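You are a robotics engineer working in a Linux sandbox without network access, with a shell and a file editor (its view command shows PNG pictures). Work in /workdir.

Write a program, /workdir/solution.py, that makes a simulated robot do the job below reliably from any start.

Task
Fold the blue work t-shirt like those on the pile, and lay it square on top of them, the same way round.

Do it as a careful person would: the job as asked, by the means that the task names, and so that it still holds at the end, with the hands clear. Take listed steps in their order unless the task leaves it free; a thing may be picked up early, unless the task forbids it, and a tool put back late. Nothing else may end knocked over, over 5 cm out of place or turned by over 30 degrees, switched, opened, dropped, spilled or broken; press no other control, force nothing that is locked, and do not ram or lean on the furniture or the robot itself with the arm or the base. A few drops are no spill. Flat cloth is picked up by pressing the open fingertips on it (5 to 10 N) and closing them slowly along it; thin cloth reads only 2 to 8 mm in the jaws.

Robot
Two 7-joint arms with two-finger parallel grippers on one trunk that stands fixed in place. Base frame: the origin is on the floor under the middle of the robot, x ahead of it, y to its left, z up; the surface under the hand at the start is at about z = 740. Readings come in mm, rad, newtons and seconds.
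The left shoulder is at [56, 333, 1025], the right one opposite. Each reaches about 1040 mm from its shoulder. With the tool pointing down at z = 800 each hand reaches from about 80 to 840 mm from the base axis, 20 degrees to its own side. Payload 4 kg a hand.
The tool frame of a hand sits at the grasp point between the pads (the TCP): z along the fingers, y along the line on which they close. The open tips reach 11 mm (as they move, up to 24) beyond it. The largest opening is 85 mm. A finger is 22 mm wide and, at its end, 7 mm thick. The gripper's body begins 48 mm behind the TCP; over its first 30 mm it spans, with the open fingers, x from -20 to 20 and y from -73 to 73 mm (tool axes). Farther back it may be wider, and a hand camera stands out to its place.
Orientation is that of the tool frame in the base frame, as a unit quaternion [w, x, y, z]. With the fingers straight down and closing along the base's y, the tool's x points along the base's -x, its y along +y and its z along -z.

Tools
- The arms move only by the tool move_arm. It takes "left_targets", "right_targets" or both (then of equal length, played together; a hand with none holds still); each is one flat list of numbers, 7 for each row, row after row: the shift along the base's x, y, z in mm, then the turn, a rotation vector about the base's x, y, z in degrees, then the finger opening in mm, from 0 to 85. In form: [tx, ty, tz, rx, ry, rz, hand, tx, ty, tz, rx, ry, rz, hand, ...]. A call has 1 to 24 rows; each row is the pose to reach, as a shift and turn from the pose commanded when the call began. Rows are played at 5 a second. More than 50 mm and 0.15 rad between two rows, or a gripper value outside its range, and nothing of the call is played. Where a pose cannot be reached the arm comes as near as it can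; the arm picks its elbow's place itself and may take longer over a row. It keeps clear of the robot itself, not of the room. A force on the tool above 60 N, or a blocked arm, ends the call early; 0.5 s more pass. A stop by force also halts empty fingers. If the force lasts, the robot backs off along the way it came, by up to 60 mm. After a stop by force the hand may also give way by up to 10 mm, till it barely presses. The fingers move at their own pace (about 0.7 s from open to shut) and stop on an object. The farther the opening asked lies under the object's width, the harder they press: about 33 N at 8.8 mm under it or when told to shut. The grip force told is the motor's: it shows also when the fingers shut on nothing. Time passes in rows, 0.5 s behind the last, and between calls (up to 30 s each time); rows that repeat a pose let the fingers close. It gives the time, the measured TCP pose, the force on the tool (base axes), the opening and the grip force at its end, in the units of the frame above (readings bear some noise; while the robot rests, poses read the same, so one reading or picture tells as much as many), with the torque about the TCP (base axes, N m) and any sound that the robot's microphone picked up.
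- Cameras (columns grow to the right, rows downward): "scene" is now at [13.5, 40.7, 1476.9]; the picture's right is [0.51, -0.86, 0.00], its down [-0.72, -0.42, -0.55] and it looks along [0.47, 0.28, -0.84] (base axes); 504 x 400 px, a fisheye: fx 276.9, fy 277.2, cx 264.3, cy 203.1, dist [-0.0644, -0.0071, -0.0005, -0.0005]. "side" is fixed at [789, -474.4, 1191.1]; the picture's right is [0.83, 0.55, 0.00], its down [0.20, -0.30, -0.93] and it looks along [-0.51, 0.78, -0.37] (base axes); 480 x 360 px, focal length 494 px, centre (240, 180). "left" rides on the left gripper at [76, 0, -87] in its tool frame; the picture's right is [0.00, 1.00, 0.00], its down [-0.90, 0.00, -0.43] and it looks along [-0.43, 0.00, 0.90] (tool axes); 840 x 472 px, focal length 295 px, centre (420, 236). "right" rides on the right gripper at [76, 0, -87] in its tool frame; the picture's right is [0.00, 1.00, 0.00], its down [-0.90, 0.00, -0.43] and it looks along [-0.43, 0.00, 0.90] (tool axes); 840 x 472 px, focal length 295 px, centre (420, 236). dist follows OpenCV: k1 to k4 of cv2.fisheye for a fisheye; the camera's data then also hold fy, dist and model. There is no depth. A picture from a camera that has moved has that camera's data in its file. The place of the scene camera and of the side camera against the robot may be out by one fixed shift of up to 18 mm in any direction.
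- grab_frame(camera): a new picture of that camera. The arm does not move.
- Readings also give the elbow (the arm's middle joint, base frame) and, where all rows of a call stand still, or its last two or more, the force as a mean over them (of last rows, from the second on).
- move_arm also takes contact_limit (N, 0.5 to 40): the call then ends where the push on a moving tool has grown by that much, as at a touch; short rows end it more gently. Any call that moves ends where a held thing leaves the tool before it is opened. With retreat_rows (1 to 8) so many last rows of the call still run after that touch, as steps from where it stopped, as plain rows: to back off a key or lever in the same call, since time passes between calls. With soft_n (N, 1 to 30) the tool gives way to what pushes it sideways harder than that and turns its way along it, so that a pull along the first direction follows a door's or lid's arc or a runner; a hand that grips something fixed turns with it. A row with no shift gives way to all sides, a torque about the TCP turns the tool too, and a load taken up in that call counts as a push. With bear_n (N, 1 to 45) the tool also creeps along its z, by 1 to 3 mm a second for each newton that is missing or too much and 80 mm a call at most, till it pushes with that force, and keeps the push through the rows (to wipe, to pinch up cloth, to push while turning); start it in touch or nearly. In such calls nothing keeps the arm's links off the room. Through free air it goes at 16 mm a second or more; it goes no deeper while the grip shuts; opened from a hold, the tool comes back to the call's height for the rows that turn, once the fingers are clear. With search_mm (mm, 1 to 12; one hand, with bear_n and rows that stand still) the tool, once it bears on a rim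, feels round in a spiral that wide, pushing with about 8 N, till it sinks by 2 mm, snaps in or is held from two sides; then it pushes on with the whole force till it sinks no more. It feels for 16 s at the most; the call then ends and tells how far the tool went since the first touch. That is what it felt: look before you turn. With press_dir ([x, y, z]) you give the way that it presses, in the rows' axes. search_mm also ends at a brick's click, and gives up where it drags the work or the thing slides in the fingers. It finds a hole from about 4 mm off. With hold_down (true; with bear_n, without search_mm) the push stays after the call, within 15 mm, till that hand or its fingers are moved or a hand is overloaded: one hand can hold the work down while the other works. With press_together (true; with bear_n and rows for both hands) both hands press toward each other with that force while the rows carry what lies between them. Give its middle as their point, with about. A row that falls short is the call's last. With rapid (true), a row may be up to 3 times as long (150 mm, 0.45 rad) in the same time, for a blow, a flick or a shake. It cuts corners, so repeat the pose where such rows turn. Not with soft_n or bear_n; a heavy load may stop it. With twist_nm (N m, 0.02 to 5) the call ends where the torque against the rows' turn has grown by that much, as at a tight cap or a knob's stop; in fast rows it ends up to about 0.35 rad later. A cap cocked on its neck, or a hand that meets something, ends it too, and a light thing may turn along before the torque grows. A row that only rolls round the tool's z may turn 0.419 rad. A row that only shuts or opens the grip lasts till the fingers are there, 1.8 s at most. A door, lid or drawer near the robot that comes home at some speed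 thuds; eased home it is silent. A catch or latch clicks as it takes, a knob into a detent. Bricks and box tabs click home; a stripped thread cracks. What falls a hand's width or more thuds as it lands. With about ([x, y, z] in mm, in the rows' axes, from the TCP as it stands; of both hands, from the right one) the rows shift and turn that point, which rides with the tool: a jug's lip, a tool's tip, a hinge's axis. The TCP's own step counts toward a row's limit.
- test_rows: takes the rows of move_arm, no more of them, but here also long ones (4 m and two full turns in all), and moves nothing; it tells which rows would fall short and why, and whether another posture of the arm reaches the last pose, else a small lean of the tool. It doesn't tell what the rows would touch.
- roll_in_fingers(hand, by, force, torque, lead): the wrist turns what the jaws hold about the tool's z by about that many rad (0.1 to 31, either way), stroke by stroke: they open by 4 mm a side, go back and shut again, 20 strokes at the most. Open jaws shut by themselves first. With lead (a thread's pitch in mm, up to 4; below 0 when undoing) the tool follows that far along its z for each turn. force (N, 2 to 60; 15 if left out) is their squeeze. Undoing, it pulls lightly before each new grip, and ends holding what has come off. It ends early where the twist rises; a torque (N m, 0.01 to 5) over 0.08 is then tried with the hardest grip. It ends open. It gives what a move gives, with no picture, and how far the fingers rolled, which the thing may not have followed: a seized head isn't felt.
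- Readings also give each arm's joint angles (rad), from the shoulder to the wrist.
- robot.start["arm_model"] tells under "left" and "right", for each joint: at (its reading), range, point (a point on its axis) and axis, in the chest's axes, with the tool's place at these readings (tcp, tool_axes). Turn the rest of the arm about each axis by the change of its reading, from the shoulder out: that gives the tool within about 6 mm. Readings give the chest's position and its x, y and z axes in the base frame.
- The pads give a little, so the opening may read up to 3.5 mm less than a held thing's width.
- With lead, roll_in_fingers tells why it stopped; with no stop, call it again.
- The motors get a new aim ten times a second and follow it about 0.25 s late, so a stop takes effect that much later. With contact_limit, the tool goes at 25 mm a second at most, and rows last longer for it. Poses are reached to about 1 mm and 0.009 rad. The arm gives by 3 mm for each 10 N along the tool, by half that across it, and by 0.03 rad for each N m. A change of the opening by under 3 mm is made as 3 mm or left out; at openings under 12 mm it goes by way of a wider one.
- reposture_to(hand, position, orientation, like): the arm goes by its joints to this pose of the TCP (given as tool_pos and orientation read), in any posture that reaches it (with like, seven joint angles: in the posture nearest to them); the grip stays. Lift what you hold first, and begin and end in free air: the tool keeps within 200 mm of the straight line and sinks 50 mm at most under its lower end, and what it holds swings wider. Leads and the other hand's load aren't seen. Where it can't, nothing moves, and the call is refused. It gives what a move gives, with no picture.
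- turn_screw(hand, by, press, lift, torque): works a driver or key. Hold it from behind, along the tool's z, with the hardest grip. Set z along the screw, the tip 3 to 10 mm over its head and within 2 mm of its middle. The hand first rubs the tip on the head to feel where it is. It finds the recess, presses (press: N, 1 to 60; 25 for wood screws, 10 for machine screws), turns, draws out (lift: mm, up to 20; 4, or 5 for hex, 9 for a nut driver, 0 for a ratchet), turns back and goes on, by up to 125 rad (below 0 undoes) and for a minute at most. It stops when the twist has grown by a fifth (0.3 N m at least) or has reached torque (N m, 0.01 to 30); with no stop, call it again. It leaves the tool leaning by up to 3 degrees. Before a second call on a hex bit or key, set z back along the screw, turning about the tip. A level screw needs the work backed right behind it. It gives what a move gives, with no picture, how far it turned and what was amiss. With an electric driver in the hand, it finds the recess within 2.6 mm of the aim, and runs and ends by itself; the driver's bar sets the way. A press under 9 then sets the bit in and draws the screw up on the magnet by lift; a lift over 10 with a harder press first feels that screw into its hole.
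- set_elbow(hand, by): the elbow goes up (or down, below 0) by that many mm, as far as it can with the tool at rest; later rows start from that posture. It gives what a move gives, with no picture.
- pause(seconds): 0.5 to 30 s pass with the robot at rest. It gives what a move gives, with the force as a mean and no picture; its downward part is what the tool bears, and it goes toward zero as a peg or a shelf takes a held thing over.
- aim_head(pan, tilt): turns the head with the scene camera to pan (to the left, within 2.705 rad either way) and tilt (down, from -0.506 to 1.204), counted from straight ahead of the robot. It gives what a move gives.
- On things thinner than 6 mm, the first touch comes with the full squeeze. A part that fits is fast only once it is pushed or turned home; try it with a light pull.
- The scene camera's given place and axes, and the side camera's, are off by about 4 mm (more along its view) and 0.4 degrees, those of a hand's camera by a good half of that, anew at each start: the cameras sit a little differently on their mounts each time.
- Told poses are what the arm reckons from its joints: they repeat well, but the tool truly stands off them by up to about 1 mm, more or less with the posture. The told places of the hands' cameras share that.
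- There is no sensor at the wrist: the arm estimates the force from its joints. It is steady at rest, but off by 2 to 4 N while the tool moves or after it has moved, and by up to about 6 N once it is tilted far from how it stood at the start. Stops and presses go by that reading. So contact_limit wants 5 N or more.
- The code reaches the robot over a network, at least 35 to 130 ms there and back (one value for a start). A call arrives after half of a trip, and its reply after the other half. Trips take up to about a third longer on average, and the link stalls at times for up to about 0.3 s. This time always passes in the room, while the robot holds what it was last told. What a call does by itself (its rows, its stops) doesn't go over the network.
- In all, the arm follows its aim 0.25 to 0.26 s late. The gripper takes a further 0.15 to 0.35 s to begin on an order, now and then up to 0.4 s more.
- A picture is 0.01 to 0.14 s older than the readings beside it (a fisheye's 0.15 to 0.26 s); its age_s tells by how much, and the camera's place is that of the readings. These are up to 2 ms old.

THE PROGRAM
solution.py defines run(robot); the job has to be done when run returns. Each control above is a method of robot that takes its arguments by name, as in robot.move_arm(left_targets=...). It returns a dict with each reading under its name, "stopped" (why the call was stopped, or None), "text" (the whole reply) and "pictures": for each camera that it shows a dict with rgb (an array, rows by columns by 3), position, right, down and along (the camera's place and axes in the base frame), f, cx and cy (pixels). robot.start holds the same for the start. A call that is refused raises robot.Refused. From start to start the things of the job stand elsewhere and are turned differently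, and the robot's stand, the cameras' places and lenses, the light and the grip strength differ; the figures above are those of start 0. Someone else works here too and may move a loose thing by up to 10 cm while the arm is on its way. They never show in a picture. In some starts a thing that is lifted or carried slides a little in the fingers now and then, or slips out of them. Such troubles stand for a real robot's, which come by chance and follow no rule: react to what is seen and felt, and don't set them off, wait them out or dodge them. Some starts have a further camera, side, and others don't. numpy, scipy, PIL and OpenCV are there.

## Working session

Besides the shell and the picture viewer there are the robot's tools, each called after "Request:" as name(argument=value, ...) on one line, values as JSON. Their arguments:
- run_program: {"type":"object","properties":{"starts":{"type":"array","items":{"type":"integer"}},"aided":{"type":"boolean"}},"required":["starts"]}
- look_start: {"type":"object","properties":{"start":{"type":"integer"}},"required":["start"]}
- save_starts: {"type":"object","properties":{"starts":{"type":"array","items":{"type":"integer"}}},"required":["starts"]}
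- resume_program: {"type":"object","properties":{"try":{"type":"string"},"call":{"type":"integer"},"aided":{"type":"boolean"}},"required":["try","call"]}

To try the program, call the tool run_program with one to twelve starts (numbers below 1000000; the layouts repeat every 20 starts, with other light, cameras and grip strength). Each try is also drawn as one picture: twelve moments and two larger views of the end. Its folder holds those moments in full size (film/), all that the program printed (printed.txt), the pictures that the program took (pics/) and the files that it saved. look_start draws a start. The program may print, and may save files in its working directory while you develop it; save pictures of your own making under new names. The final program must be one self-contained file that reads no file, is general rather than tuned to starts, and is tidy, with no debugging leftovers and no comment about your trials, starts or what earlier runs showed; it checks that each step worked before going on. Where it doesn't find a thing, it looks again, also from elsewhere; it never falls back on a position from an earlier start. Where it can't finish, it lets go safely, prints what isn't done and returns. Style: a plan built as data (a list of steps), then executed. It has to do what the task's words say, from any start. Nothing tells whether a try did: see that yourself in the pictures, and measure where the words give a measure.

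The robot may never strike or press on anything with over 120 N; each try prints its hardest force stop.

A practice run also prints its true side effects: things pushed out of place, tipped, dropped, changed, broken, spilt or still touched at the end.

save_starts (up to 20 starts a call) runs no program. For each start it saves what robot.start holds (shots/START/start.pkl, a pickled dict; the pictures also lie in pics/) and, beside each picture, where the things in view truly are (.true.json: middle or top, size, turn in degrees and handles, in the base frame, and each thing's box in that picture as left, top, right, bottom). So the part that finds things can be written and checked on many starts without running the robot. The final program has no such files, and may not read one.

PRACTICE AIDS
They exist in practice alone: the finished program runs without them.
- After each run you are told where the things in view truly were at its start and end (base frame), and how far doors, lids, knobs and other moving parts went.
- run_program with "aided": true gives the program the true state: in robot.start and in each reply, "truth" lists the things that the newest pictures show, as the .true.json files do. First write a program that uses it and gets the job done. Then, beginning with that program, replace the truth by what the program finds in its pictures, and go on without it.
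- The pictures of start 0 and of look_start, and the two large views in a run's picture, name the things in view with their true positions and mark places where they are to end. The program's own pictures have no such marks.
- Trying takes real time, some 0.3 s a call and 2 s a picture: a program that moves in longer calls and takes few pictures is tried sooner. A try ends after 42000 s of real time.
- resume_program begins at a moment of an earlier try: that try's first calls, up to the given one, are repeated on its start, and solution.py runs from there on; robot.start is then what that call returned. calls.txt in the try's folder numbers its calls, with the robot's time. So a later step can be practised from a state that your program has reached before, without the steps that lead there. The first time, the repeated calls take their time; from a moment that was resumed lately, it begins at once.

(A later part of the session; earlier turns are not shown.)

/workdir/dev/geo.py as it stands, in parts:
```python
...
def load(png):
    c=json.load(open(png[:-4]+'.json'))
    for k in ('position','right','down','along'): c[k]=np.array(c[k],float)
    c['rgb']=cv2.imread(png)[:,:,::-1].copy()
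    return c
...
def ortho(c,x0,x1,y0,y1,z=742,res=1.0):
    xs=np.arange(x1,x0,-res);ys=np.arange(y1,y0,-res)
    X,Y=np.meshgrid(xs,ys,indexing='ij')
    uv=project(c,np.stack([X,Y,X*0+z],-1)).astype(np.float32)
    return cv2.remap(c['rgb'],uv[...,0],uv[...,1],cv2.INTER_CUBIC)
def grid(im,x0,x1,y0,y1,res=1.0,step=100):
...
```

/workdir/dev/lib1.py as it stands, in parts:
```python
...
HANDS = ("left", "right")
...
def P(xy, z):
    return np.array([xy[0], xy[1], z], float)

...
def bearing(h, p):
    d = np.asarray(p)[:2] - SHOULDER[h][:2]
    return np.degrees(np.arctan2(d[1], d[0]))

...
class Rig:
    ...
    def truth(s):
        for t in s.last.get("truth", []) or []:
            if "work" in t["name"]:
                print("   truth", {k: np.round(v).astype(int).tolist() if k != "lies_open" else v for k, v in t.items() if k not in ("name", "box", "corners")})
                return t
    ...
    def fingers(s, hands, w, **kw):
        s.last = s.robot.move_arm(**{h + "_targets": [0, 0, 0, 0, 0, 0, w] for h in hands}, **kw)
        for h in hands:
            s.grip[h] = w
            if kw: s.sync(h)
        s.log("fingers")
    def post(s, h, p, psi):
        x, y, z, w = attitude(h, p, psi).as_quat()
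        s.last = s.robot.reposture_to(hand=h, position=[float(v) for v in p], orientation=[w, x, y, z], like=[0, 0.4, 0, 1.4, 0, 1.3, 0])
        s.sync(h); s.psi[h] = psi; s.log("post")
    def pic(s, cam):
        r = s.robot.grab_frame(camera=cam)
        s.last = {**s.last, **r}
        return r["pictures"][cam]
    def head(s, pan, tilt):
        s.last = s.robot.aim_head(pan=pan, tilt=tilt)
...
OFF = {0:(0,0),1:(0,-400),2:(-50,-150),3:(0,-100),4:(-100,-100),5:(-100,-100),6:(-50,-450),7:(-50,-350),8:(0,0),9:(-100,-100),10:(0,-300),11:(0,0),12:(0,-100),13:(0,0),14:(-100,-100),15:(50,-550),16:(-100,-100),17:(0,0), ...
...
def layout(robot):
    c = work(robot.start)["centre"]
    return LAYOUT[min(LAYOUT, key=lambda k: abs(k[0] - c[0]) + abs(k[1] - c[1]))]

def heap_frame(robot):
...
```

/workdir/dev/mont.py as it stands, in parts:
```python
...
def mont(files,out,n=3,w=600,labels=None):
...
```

```bash
cd /workdir; cat runs/006_start13/log.txt | cut -c1-260; ls runs/006_start13/pics; cat dev/mont.py; cat dev/geo.py
```

```text
[post] real 7 t 9.5  | l [481, 253, 1052] F [1.2, 1.6, -1.3] w 85.1 g 0.0 | r [446, -114, 1108] F [0.0, -0.7, -0.4] w 85.1 g 0.0
[post] real 14 t 19.1  | l [481, 253, 1052] F [0.8, 1.3, -1.3] w 85.1 g 0.0 | r [446, -114, 1108] F [-0.4, 0.2, -0.9] w 85.1 g 0.1
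[go] real 16 t 21.7  | l [479, 192, 920] F [-0.2, 0.0, 0.6] w 40.0 g 0.1 | r [548, -7, 921] F [0.0, 0.8, -1.0] w 40.0 g 0.0
[down] real 36 t 23.5  | l [479, 192, 767] F [0.6, 1.8, 0.7] w 40.0 g 0.1 | r [548, -8, 768] F [-0.4, 0.0, 0.1] w 40.0 g 0.0
[fingers] real 113 t 25.9  | l [481, 190, 767] F [-0.6, -0.8, 7.1] w 3.9 g 36.5 | r [549, -7, 767] F [-0.4, 0.1, 4.7] w 3.1 g 37.3
[lay1] real 273 t 32.1  | l [557, 401, 1090] F [1.3, 0.6, -2.2] w 3.9 g 36.9 | r [557, -180, 1090] F [0.6, 1.0, -0.1] w 3.1 g 36.7
[lay1] real 316 t 34.3  | l [688, 401, 987] F [-1.7, -0.2, 1.5] w 3.9 g 37.3 | r [689, -180, 987] F [0.4, 0.8, 0.1] w 3.1 g 36.9
[go] real 366 t 36.5  | l [708, 361, 857] F [-0.7, 0.8, 0.8] w 3.9 g 36.3 | r [710, -141, 856] F [0.2, 0.1, -0.8] w 3.1 g 36.6
[fingers] real 409 t 38.7  | l [709, 361, 856] F [-0.5, 1.1, 0.2] w 40.0 g 0.1 | r [710, -141, 856] F [0.0, 0.1, -0.9] w 40.3 g 0.1
[go] real 413 t 41.7  | l [429, 311, 997] F [1.4, 0.7, -0.1] w 40.0 g 0.0 | r [430, -90, 995] F [0.9, 1.0, 0.5] w 40.3 g 0.2
   truth {'centre': [664, 80, 750], 'top_z': 793, 'own_corners': [[419, -190, 742], [409, 240, 742], [689, 368, 759], [713, -180, 754]], 'lies_open': 0.61, 'neck': [738, 141, 742]}
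[down] real 448 t 48.0  | l [426, 223, 766] F [-1.3, 3.9, 13.1] w 35.3 g 2.3 | r [439, -172, 765] F [1.1, 0.0, 5.2] w 36.4 g 1.6
[fingers] real 599 t 53.6  | l [427, 223, 769] F [-0.3, 2.8, 6.3] w 3.9 g 36.7 | r [439, -172, 766] F [1.2, 1.1, 5.7] w 5.3 g 8.6
[go] real 684 t 59.2  | l [448, 250, 1500] F [0.1, 0.9, -1.2] w 3.6 g 37.4 | r [448, -150, 1498] F [-0.3, 2.1, -0.3] w 4.8 g 6.7
   truth {'centre': [473, 91, 1178], 'top_z': 1499, 'own_corners': [[466, -158, 1475], [470, 259, 1466], [480, 317, 1000], [467, -158, 967]], 'lies_open': 0.11, 'neck': [493, 145, 882]}
[lay2] real 794 t 67.2  | l [668, 251, 1010] F [0.4, 1.2, -1.8] w 3.6 g 37.0 | r [668, -151, 1009] F [-0.2, 0.6, -0.1] w 4.8 g 6.2
[lay2] real 823 t 69.7  | l [918, 251, 781] F [-0.8, 2.5, -2.1] w 3.6 g 37.1 | r [918, -151, 780] F [-0.7, 1.2, -0.3] w 4.8 g 6.1
[fingers] real 849 t 72.1  | l [919, 251, 780] F [1.6, 2.1, 0.2] w 40.3 g 0.1 | r [918, -151, 778] F [-0.9, 0.4, 0.0] w 40.3 g 0.0
[go] real 863 t 76.7  | l [500, 300, 1149] F [-0.1, 1.6, 0.8] w 40.3 g 0.0 | r [499, -200, 1148] F [0.2, 0.1, 0.4] w 40.3 g 0.1
   truth {'centre': [642, 102, 745], 'top_z': 780, 'own_corners': [[922, -169, 748], [915, 266, 745], [500, 366, 748], [432, -156, 757]], 'lies_open': 0.83, 'neck': [346, 153, 743]}
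000_left.json
000_left.png
000_right.json
000_right.png
000_scene.json
000_scene.png
000_side.json
000_side.png
018_left.json
018_left.png
019_right.json
019_right.png
020_scene.json
020_scene.png
027_scene.json
027_scene.png
028_side.json
028_side.png
036_left.json
036_left.png
037_right.json
037_right.png
038_scene.json
038_scene.png
import sys,cv2,numpy as np,glob,os
def mont(files,out,n=3,w=600,labels=None):
    ims=[]
    for i,f in enumerate(files):
        im=cv2.imread(f) if isinstance(f,str) else f
        im=cv2.resize(im,(w,int(im.shape[0]*w/im.shape[1])),interpolation=cv2.INTER_AREA if im.shape[1]>w else cv2.INTER_CUBIC)
        lab=labels[i] if labels else (('/'.join(f.split('/')[-3::2])) if isinstance(f,str) else str(i))
        cv2.putText(im,lab,(4,16),0,0.5,(0,0,0),3);cv2.putText(im,lab,(4,16),0,0.5,(0,255,255),1)
        ims.append(im)
    rows=[]
    for k in range(0,len(ims),n):
        r=ims[k:k+n];h=max(i.shape[0] for i in r)
        r=[np.pad(i,((0,h-i.shape[0]),(0,0),(0,0))) for i in r]
        while len(r)<n: r.append(r[0]*0)
        rows.append(np.hstack(r))
    cv2.imwrite(out,np.vstack(rows))
if __name__=='__main__':
    mont(sys.argv[3:],'/workdir/v/m.png',int(sys.argv[1]),int(sys.argv[2]))
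import json,cv2,numpy as np,pickle
def load(png):
    c=json.load(open(png[:-4]+'.json'))
    for k in ('position','right','down','along'): c[k]=np.array(c[k],float)
    c['rgb']=cv2.imread(png)[:,:,::-1].copy()
    return c
def project(c,P):
    d=np.asarray(P,float)-c['position']
    x,y,z=d@c['right'],d@c['down'],d@c['along']
    if c.get('model')=='fisheye':
        r=np.hypot(x,y)+1e-9;th=np.arctan2(r,z);k=c['dist']
        td=th*(1+k[0]*th**2+k[1]*th**4+k[2]*th**6+k[3]*th**8)
        return np.stack([c['cx']+c['f']*td*x/r,c['cy']+c['fy']*td*y/r],-1)
    z=np.maximum(z,1e-3)
    return np.stack([c['cx']+c['f']*x/z,c['cy']+c['f']*y/z],-1)
def ortho(c,x0,x1,y0,y1,z=742,res=1.0):
    xs=np.arange(x1,x0,-res);ys=np.arange(y1,y0,-res)
    X,Y=np.meshgrid(xs,ys,indexing='ij')
    uv=project(c,np.stack([X,Y,X*0+z],-1)).astype(np.float32)
    return cv2.remap(c['rgb'],uv[...,0],uv[...,1],cv2.INTER_CUBIC)
def grid(im,x0,x1,y0,y1,res=1.0,step=100):
    im=np.ascontiguousarray(im[:,:,::-1]);o=im.copy()
    for x in range(int(np.ceil(x0/step))*step,int(x1),step):
        r=int((x1-x)/res);cv2.line(o,(0,r),(im.shape[1],r),(255,255,255),1)
    for y in range(int(np.ceil(y0/step))*step,int(y1),step):
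        q=int((y1-y)/res);cv2.line(o,(q,0),(q,im.shape[0]),(255,255,255),1)
    im=cv2.addWeighted(im,0.75,o,0.25,0)
    for x in range(int(np.ceil(x0/step))*step,int(x1),step):
        cv2.putText(im,str(x),(2,int((x1-x)/res)-2),0,0.4,(0,255,255),1)
    for y in range(int(np.ceil(y0/step))*step,int(y1),step):
        cv2.putText(im,str(y),(int((y1-y)/res)+2,im.shape[0]-4),0,0.4,(0,255,255),1)
    return im
```

View /workdir/runs/006_start13/film.png

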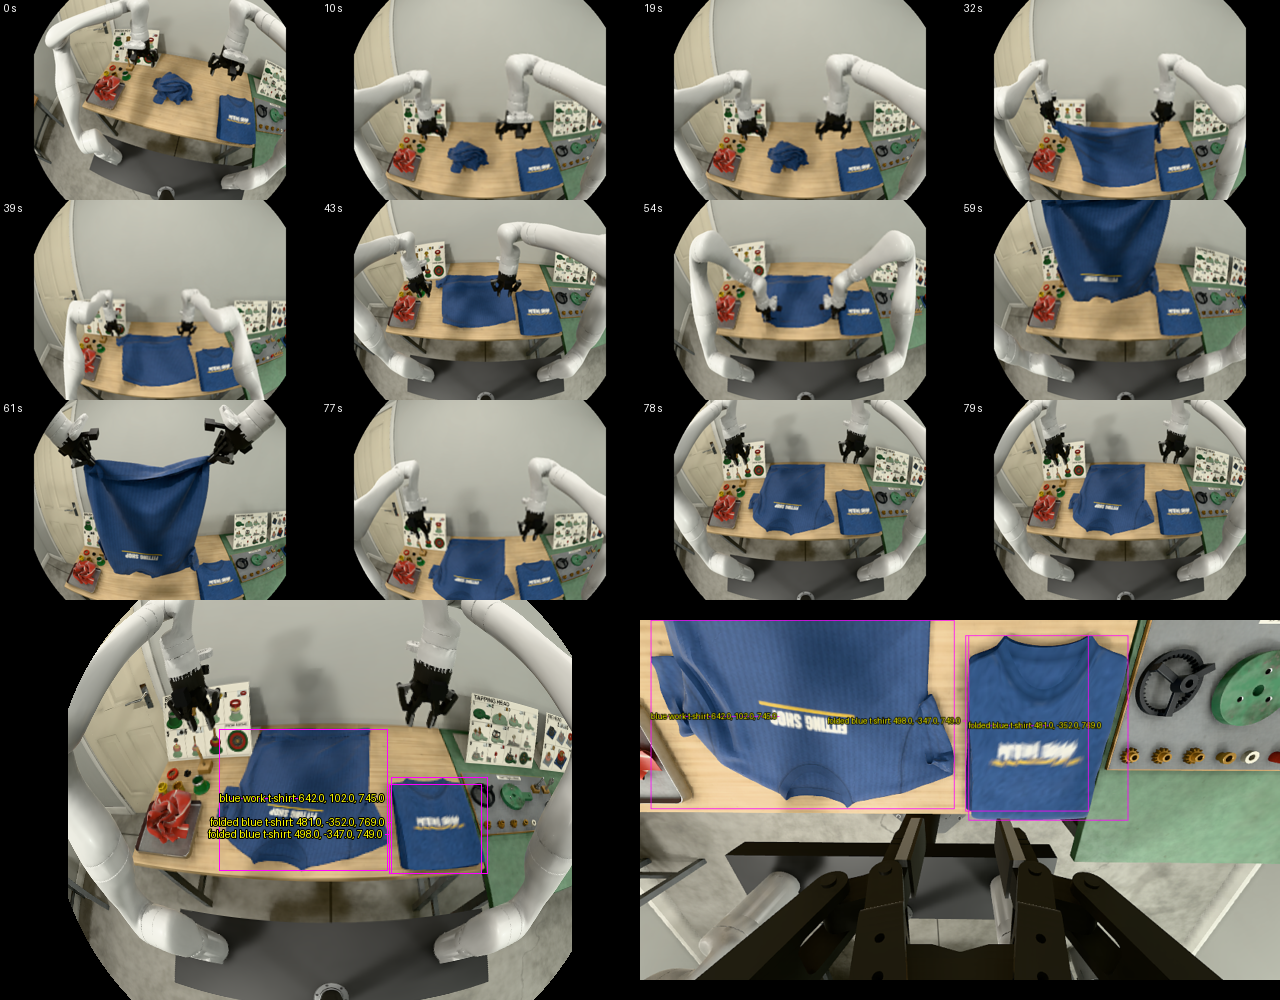

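```bash
cd /workdir; cat > dev/o1.py <<'E'
import sys,glob; sys.path.insert(0,'/workdir/dev')
from geo import *; from mont import mont
ims=[];lab=[]
for k in (13,11,8,12):
    fs=sorted(glob.glob(f'/workdir/runs/006_start{k}/pics/*_scene.png'))
    dy=-100 if k==12 else 0
    for f in (fs[1],fs[-1]):
        c=load(f); ims.append(grid(ortho(c,250,1020,-520+dy,480+dy,745,1.5),250,1020,-520+dy,480+dy,1.5)); lab.append(f'{k}')
mont(ims,'/workdir/v/m.png',2,667,lab)
E
python3 dev/o1.py
```

```text
(no output)
```

View /workdir/v/m.png

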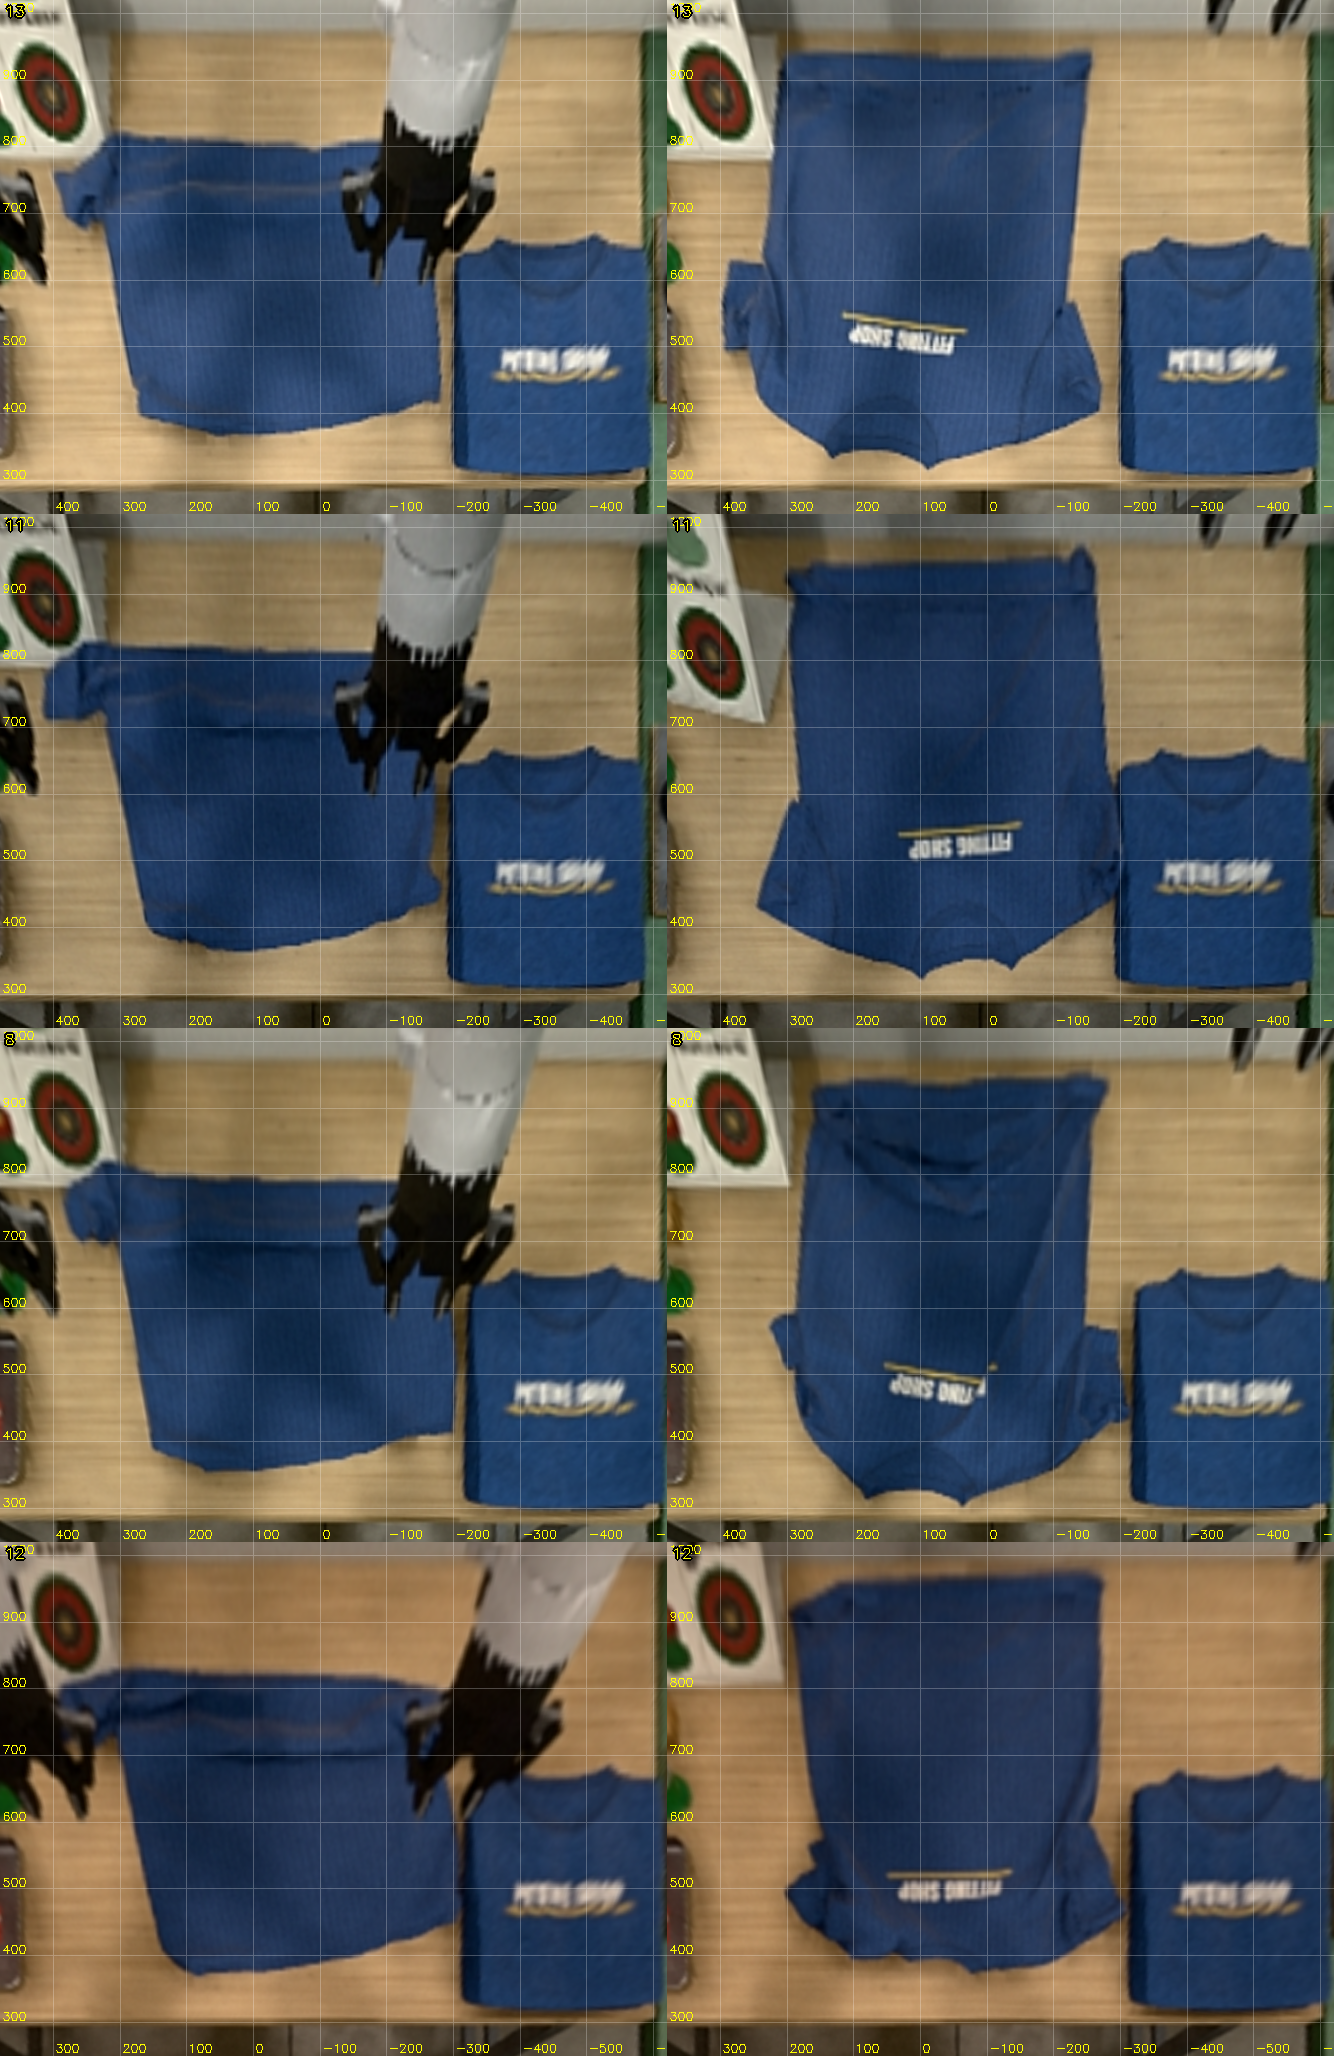

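```bash
cd /workdir; tail -n 12 runs/006_start0/log.txt | cut -c1-250; grep -h "fingers" runs/006_start{8,11,17,12}/log.txt | cut -c1-170 | awk 'NR%4==3'; F=""; for k in 0 8 11 13 17 12; do s=$(ls runs/006_start$k/pics/*_scene.png | sed -n 3p); d=$(ls runs/006_start$k/pics/*_side.png | tail -1); F="$F $s $d"; done; python3 dev/mont.py 4 400 $F
```

```text
[fingers] real 375 t 36.9  | l [709, 361, 856] F [-0.3, -0.6, 0.8] w 39.6 g 0.1 | r [710, -140, 857] F [-1.0, 0.0, 0.9] w 40.5 g 0.0
[go] real 387 t 39.8  | l [430, 311, 995] F [-2.5, -0.5, -0.9] w 39.6 g 0.1 | r [431, -90, 997] F [-1.4, 0.1, 1.3] w 40.5 g 0.0
   truth {'centre': [661, 73, 750], 'top_z': 796, 'own_corners': [[430, -201, 745], [399, 218, 742], [721, 395, 742], [718, -205, 766]], 'lies_open': 0.6, 'neck': [742, 135, 742]}
[down] real 404 t 43.5 stopped in row 7 (right hand): the force on the tool passed its limit at 60 | l [417, 201, 769] F [-1.3, -0.1, -0.3] w 36.8 g 0.0 | r [450, -181, 776] F [-1.8, 1.7, 4.5] w 37.2 g 0.1
[fingers] real 552 t 49.0  | l [417, 201, 767] F [-0.9, 1.8, 6.4] w 3.6 g 9.9 | r [451, -181, 766] F [-1.9, 1.1, 6.8] w 0.0 g 24.0
[go] real 627 t 54.6  | l [448, 250, 1497] F [0.0, 0.9, -3.6] w 3.2 g 8.2 | r [449, -150, 1498] F [-0.7, 0.8, -0.3] w 0.0 g 23.9
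   truth {'centre': [466, 243, 1072], 'top_z': 1484, 'own_corners': [[392, 267, 1064], [417, 266, 1442], [439, 280, 965], [446, 146, 755]], 'lies_open': 0.1, 'neck': [463, 306, 843]}
[lay2] real 723 t 61.6  | l [871, 250, 816] F [-0.8, 0.4, -1.4] w 3.2 g 8.7 | r [871, -150, 817] F [-0.6, 0.2, 1.2] w 0.0 g 24.2
[lay2] real 744 t 62.6  | l [918, 250, 777] F [0.3, -0.8, 1.3] w 3.2 g 8.6 | r [918, -150, 778] F [-2.2, 1.1, 0.8] w 0.0 g 23.6
[fingers] real 767 t 64.0  | l [918, 250, 777] F [-0.7, -0.6, -1.2] w 40.0 g 0.1 | r [918, -150, 778] F [-2.4, 0.5, 0.3] w 40.0 g 0.1
[go] real 803 t 67.5  | l [498, 301, 1148] F [-1.8, -0.2, -0.5] w 40.0 g 0.1 | r [498, -200, 1149] F [-1.5, 1.0, 1.8] w 40.0 g 0.0
   truth {'centre': [554, 229, 757], 'top_z': 802, 'own_corners': [[513, 318, 762], [874, 291, 759], [440, 281, 785], [333, 90, 741]], 'lies_open': 0.29, 'neck': [396, 277, 742]}
[fingers] real 565 t 52.5  | l [422, 212, 768] F [-1.5, -4.0, 5.5] w 2.8 g 11.1 | r [441, -175, 766] F [-0.2, 0.7, 5.6] w 5.5 g 5.6
[fingers] real 580 t 50.2  | l [414, 194, 767] F [-0.1, 0.7, 6.7] w 4.7 g 7.5 | r [466, -173, 766] F [0.0, 2.6, 5.9] w 5.9 g 4.2
[fingers] real 538 t 48.8  | l [410, 195, 768] F [1.5, 2.3, 8.0] w 2.0 g 32.6 | r [447, -177, 767] F [0.2, 1.3, 5.5] w 3.2 g 32.9
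[fingers] real 496 t 48.4  | l [394, 86, 767] F [-0.2, 0.5, 5.9] w 5.2 g 4.7 | r [460, -283, 767] F [3.1, -1.6, 6.0] w 5.2 g 14.6
```

View /workdir/v/m.png

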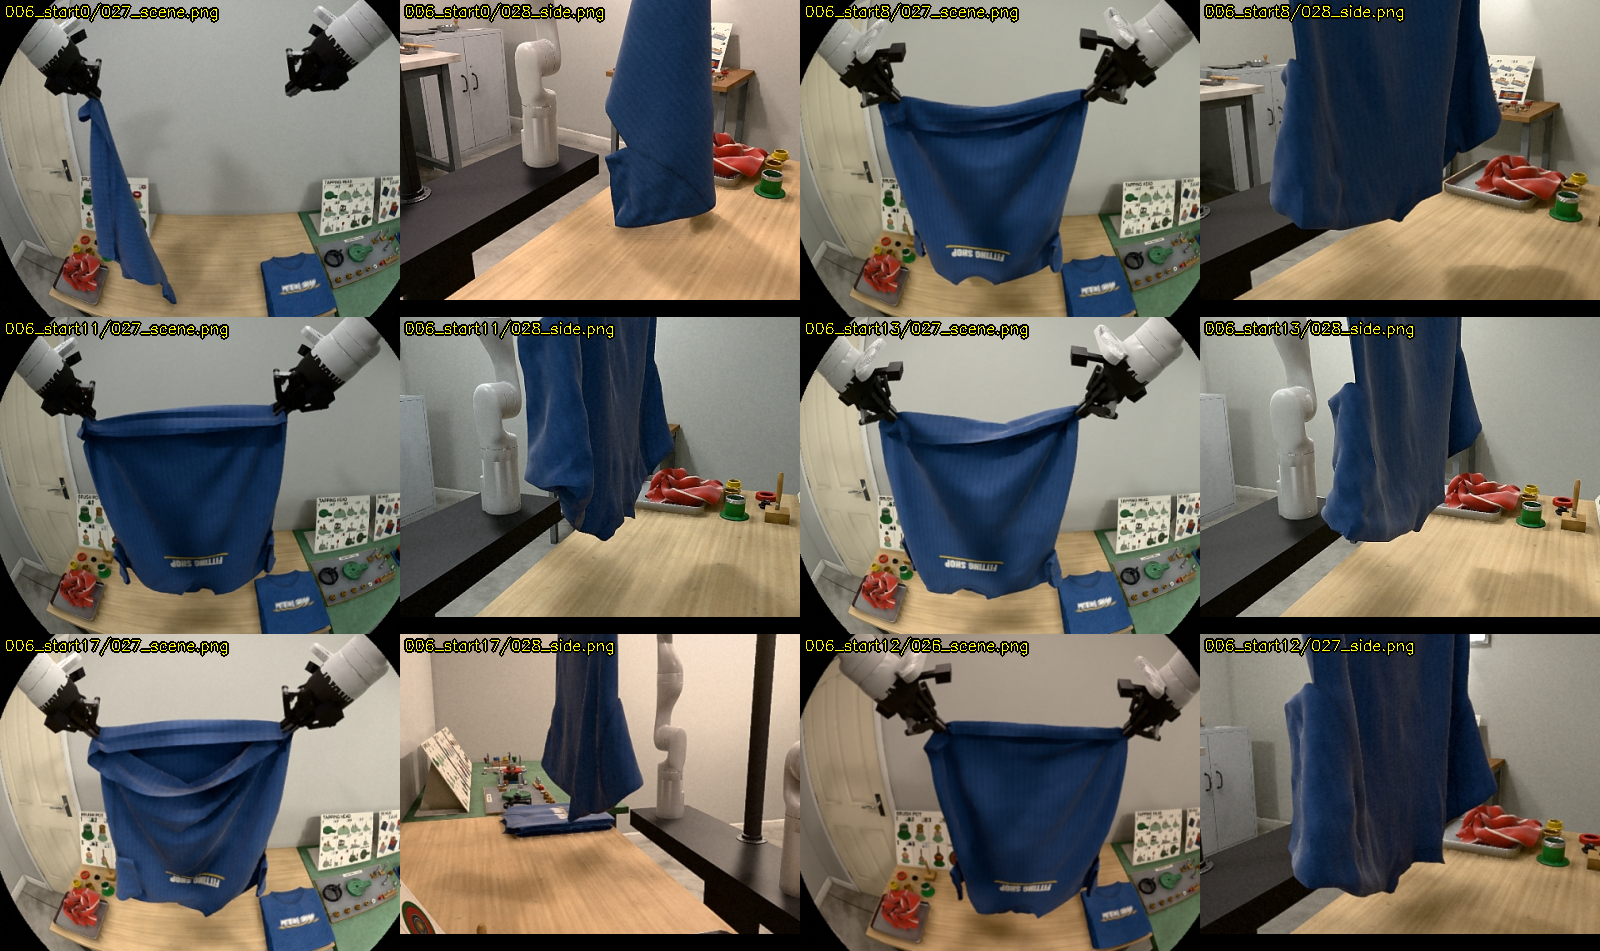

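```bash
cd /workdir; cat dev/dry.py | head -60; cat dev/mk.sh; cat > dev/e5.py <<'E'

def unit(v):
    v = np.asarray(v, float); return v / np.linalg.norm(v)

def s1(g, robot, T, ends):
    f, ang = heap_frame(robot)
    a, b = f(515, 165), f(458, -38)
    g.head(0, 0.9)
    g.post("left", g.pos["left"], 0); g.post("right", g.pos["right"], 0)
    g.go(left=(P(a, 920), 0, 40), right=(P(b, 920), 0, 40))
    g.pinch({"left": (a, 0), "right": (b, 0)}, 40)
    la, lb = ends
    g.go(left=[(P(a, 950),), (T(400, 390, 1200),), (T(370, 470, 1310),), (T(370, 470, 1230),), (T(600, 400, 1030),), (T(*la, 900),), (T(*la, 790),)],
         right=[(P(b, 950),), (T(400, -30, 1200),), (T(370, -100, 1270),), (T(370, -100, 1190),), (T(600, -130, 1000),), (T(*lb, 920),), (T(*lb, 850),)], tag="lay1")
    g.fingers(HANDS, 40)
    g.go(left=[(T(*la, 920),), (T(430, 330, 1000),)], right=[(T(*lb, 950),), (T(430, -160, 1000),)])
    g.pic("scene")
    return g.truth()

def look(g, T):
    g.go(left=(T(400, 400, 1100), 0, None, 0), right=(T(430, -330, 1100), 0, None, 0), tag="away")
    g.pic("scene")
    return g.truth()

def corners(t):
    return [np.array(c[:2], float) for c in t["own_corners"]] + [np.array(t["neck"][:2], float)]

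def over(p, q, h, z=778):
    p, q = np.asarray(p)[:2], np.asarray(q)[:2]
    return [(P(p + (q - p) * s, 768 + (z - 768) * s + h * k),) for s, k in ((0.12, 0.45), (0.35, 0.9), (0.55, 1.0), (0.8, 0.65), (1.0, 0.0))]

def release(g, hands, w=32, up=90):
    g.fingers(hands, w)
    g.go(**{h: (g.pos[h] + [0, 0, up],) for h in hands}, tag="up")

def pinch(g, spots, w=34, z=740, force=6):
    g.go(**{h: [(np.r_[g.pos[h][:2], max(g.pos[h][2], 900)],), (P(xy, 900), psi, w), (P(xy, z + 28), psi, w)] for h, (xy, psi) in spots.items()}, tag="down")
    g.fingers(spots, 0, bear_n=force, press_dir=[0, 0, -1])

def transport(g, T, p, psi0, toward, psi1, w, z):
    pinch(g, {"right": (p, psi0)}, w, z)
    g.go(right=[(P(p + toward * 30, 850),), (P(p + toward * 150, 1050),), (P(p + toward * 180, 1210),), (T(620, -352, 1220), psi1)], hold=3, tag="carry")
    g.pic("scene"); g.pic("side")
    g.go(right=[(T(700, -352, 1200),), (T(690, -352, 1170),), (T(600, -352, 1105),), (T(380, -352, 880),), (T(312, -352, 815),)], step=35, tag="lay")
    release(g, ["right"], 45, 120)
    g.go(right=(T(430, -352, 1150), 0, 85, 25), left=(T(400, 400, 1100), 0))
    g.pic("right"); g.pic("scene"); g.truth()

def alpha(g, robot, T, v):
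    t = s1(g, robot, T, ((680, 330), (690, -130)))
    b, a, _, _, _ = corners(t)
    e = unit(a - b); n = np.array([e[1], -e[0]])
    a, b = a - 14 * e + 12 * n, b + 14 * e + 12 * n
    ps = v["psi"]
    pinch(g, {"left": (a, -ps), "right": (b, ps)})
    w = 208
    if v["lay"] == "slow":
        mid = [(520, 80, 1000), (750, 20, 1330), (930, -10, 1430), (935, -10, 1430), (930, -10, 1395), (850, 0, 1320), (420, 45, 880), (330, 50, 785)]
    else:
        mid = [(480, 80, 1000), (520, 30, 1300), (540, 20, 1435), (870, -5, 1435), (430, 45, 900), (335, 50, 785)]
    g.go(left=[(T(x, y + w, z),) for x, y, z in mid[:3]], right=[(T(x, y - w, z),) for x, y, z in mid[:3]], tag="lift")
    g.pic("scene")
    g.go(left=[(T(x, y + w, z),) for x, y, z in mid[3:]], right=[(T(x, y - w, z),) for x, y, z in mid[3:]], tag="lay2", step=49)
    g.pic("scene"); g.truth()
    d = v["hem"]
    g.go(left=[(T(330, 50 + w, 790), 0)], right=[(T(330, 50 - w, 790), 0)])
    g.go(left=over(T(330, 50 + w, 0), T(330, 50 + d, 0), 60), right=over(T(330, 50 - w, 0), T(330, 50 - d, 0), 60), step=30, tag="corners")
    release(g, HANDS)
    t = look(g, T)
    b, a, A, B, N = corners(t)
    hem = (a + b) / 2; u = unit(hem - N); l = np.array([u[1], -u[0]]) * np.sign(u[0]) * -1
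    l = np.array([-u[1], u[0]]); l *= np.sign(l[1])
    for s, tip in ((-1, B), (1, A)):
        reach = (tip - N) @ l * s
        pv = max(205, reach - 35) if v["tip"] else 205
        p = N + u * (120 if v["tip"] else 140) + l * s * pv
        q = p - l * s * 2 * (pv - 133)
        h = "left" if s > 0 and not v["solo"] else "right"
        pinch(g, {h: (p, bearing(h, p))})
        g.go(**{h: over(p, q, 0.8 * (pv - 133))}, step=30, tag="sleeve")
        release(g, [h])
        t = look(g, T)
    b, a, A, B, N = corners(t)
    hem = (a + b) / 2; u = unit(hem - N); L = (hem - N) @ u + 20
    go = 2 * (L - 18 - 352)
    if v["one"]:
        spots = {"right": (hem - 18 * u, 90)}
    else:
        spots = {"left": (hem - 18 * u + l * 95, 90), "right": (hem - 18 * u - l * 95, -90)}
    pinch(g, spots, z=745)
    g.go(**{h: over(p, p - u * go, 170, 790) for h, (p, _) in spots.items()}, step=40, tag="hemfold")
    release(g, list(spots))
    look(g, T)
    transport(g, T, N + u * (340 - v["inset"]), 90, -u, -90, v["open"], 755)

def gamma(g, robot, T, v):
    t = s1(g, robot, T, ((690, 200), (540, -130)))
    b, a, A, B, N = corners(t)
    e = unit(a - b); n = np.array([e[1], -e[0]])
    a = a - 12 * e + 14 * n
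    p = A + 18 * unit(np.array(t["centre"][:2]) - A)
    pinch(g, {"left": (a, -20), "right": (p, bearing("right", p))})
    dz = v["dz"]; yl = 405; yr = yl - np.sqrt(485 ** 2 - dz ** 2)
    x = v["x"]
    g.go(left=[(P(a, 950),), (T(450, yl, 1150), -60), (T(x, yl, 1440 - dz), -90)], right=[(P(p + [0, -60], 980),), (T(500, yr + 40, 1250), 60), (T(x, yr, 1440), 90)], hold=2, tag="lift")
    g.head(0, 0.5); g.pic("scene"); g.pic("side"); g.truth(); g.head(0, 0.9)
    top = 1400
    g.go(left=[(T(x, yl, top - dz),), (T(x + 90, yl, top - 70 - dz),), (T(730, yl, 850),)], right=[(T(x, yr, top),), (T(x + 90, yr, top - 70),), (T(740, yr, 850 + max(dz, 90)),)], tag="lay2")
    g.pic("scene"); t = g.truth()
    b, _, _, B, N = corners(t)
    fl = b[0] + 217 + 135; fr = N[0] + 135
    g.go(left=([fl - 68, g.pos["left"][1], 778],), right=([fr - 175, g.pos["right"][1], 780],), step=30, tag="farfold")
    release(g, HANDS)
    t = look(g, T)
    b, a, A, B, N = corners(t)
    p = B + [22, 14]; p[0] = max(p[0], T(318, 0, 0)[0])
    b0 = b + [12, -14]
    pinch(g, {"left": (b0, -90), "right": (p, 90)})
    nl = b[0] + 217 - 133; nr = N[0] - 133
    g.go(left=over(b0, [2 * nl - b0[0], b0[1]], 60), right=over(p, [2 * nr - p[0], p[1]], 130, 786), step=30, tag="nearfold")
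    release(g, HANDS)
    t = look(g, T)
    b, a, A, B, N = corners(t)
    hem = (a + b) / 2; u = unit(hem - N); L = (hem - N) @ u + 20; l = np.array([u[1], -u[0]])
    go = 2 * (L - 18 - 352)
    if v["one"]:
        spots = {"right": (hem - 18 * u, bearing("right", hem))}
    else:
        spots = {"left": (hem - 18 * u - l * 100, 160), "right": (hem - 18 * u + l * 100, bearing("right", hem + l * 100))}
    pinch(g, spots, z=745)
    g.go(**{h: over(p, p - u * go, 170, 790) for h, (p, _) in spots.items()}, step=40, tag="hemfold")
    release(g, list(spots))
    look(g, T)
    transport(g, T, N + u * (340 - v["inset"]), 0, -u, -90, v["open"], 755)

VARIANTS = {
    0: (alpha, dict(psi=60, lay="slow", hem=70, tip=0, solo=0, one=0, inset=10, open=60)),
    8: (alpha, dict(psi=45, lay="swing", hem=70, tip=1, solo=0, one=0, inset=30, open=50)),
    11: (alpha, dict(psi=90, lay="swing", hem=60, tip=0, solo=0, one=1, inset=10, open=60)),
    4: (alpha, dict(psi=45, lay="slow", hem=60, tip=1, solo=1, one=0, inset=20, open=80)),
    5: (alpha, dict(psi=20, lay="swing", hem=70, tip=0, solo=1, one=0, inset=10, open=45)),
    12: (alpha, dict(psi=60, lay="slow", hem=70, tip=1, solo=1, one=1, inset=30, open=50)),
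    13: (gamma, dict(dz=90, x=250, one=1, inset=10, open=60)),
    17: (gamma, dict(dz=40, x=250, one=1, inset=30, open=50)),
    3: (gamma, dict(dz=90, x=250, one=0, inset=10, open=60)),
    2: (gamma, dict(dz=40, x=260, one=0, inset=20, open=80)),
    9: (gamma, dict(dz=90, x=300, one=0, inset=10, open=45)),
    10: (gamma, dict(dz=10, x=250, one=0, inset=30, open=50)),
}

def run(robot):
    g = Rig(robot)
    k = layout(robot)
    dx, dy = OFF[k]
    T = lambda x, y, z: np.array([x + dx, y + dy, z], float)
    f, v = VARIANTS[k]
    f(g, robot, T, v)
E
sh dev/mk.sh lib1.py e5.py; python3 dev/dry.py 0 13 2>&1 | tail -5
```

```text
import sys,pickle,runpy,numpy as np,json,glob,os
from scipy.spatial.transform import Rotation as Rot
class Fake:
    class Refused(Exception): pass
    def __init__(s,k):
        s.start=pickle.load(open(f'/workdir/shots/{k}/start.pkl','rb'))
        s.start['truth']=json.load(open(f'/workdir/shots/{k}/pics/000_scene.true.json'))['things']
        s.st=dict(s.start)
    def move_arm(s,**kw):
        for h in('left','right'):
            if h+'_targets' in kw:
                r=np.array(kw[h+'_targets']).reshape(-1,7);assert len(r)<=24
                a=np.vstack([np.zeros(7),r]);m=3 if kw.get('rapid') else 1
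                assert np.linalg.norm(np.diff(a[:,:3],axis=0),axis=1).max()<=50*m,'step'
                R=Rot.from_rotvec(a[:,3:6],degrees=True);assert (R[1:]*R[:-1].inv()).magnitude().max()<=0.15*m,'turn'
                s.st[h+'_tool_pos']=list(np.array(s.st[h+'_tool_pos'])+r[-1,:3]);n=len(r)
                q=s.st[h+'_orientation'];q=(R[-1]*Rot.from_quat(list(q[1:])+[q[0]])).as_quat();s.st[h+'_orientation']=[q[3],*q[:3]]
        s.st['t']+=n*0.2+0.6
        return dict(s.st)
    def reposture_to(s,hand,position,orientation,like=None):
        s.st[hand+'_tool_pos']=position;s.st[hand+'_orientation']=orientation;return dict(s.st)
    def __getattr__(s,n): return lambda **k: dict(s.st)
os.makedirs('/tmp/dry',exist_ok=True);os.chdir('/tmp/dry')
for k in sys.argv[1:]:
    f=Fake(int(k));runpy.run_path('/workdir/solution.py')['run'](f);print(k,'ok',f.st['t'])
#!/bin/bash
cat "$@" > /workdir/solution.py
Traceback (most recent call last):
  File "/workdir/dev/dry.py", line 25, in <module>
    f=Fake(int(k));runpy.run_path('/workdir/solution.py')['run'](f);print(k,'ok',f.st['t'])
                   ~~~~~~~~~~~~~~~~~~~~~~~~~~~~~~~~~~~~~~^^^^^^^
KeyError: 'run'cat: lib1.py: No such file or directory
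cat: e5.py: No such file or directory
```

```bash
cd /workdir/dev; ls; wc -l e5.py; bash mk.sh lib1.py e5.py; python3 dry.py 0 13 2>&1 | tail -5
```

```text
dry.py
e1.py
e2.py
e3.py
e4.py
e5.py
geo.py
lib0.py
lib1.py
mk.sh
mont.py
o1.py
157 e5.py
0 ok 96.59999999999998
13 ok 81.4
```

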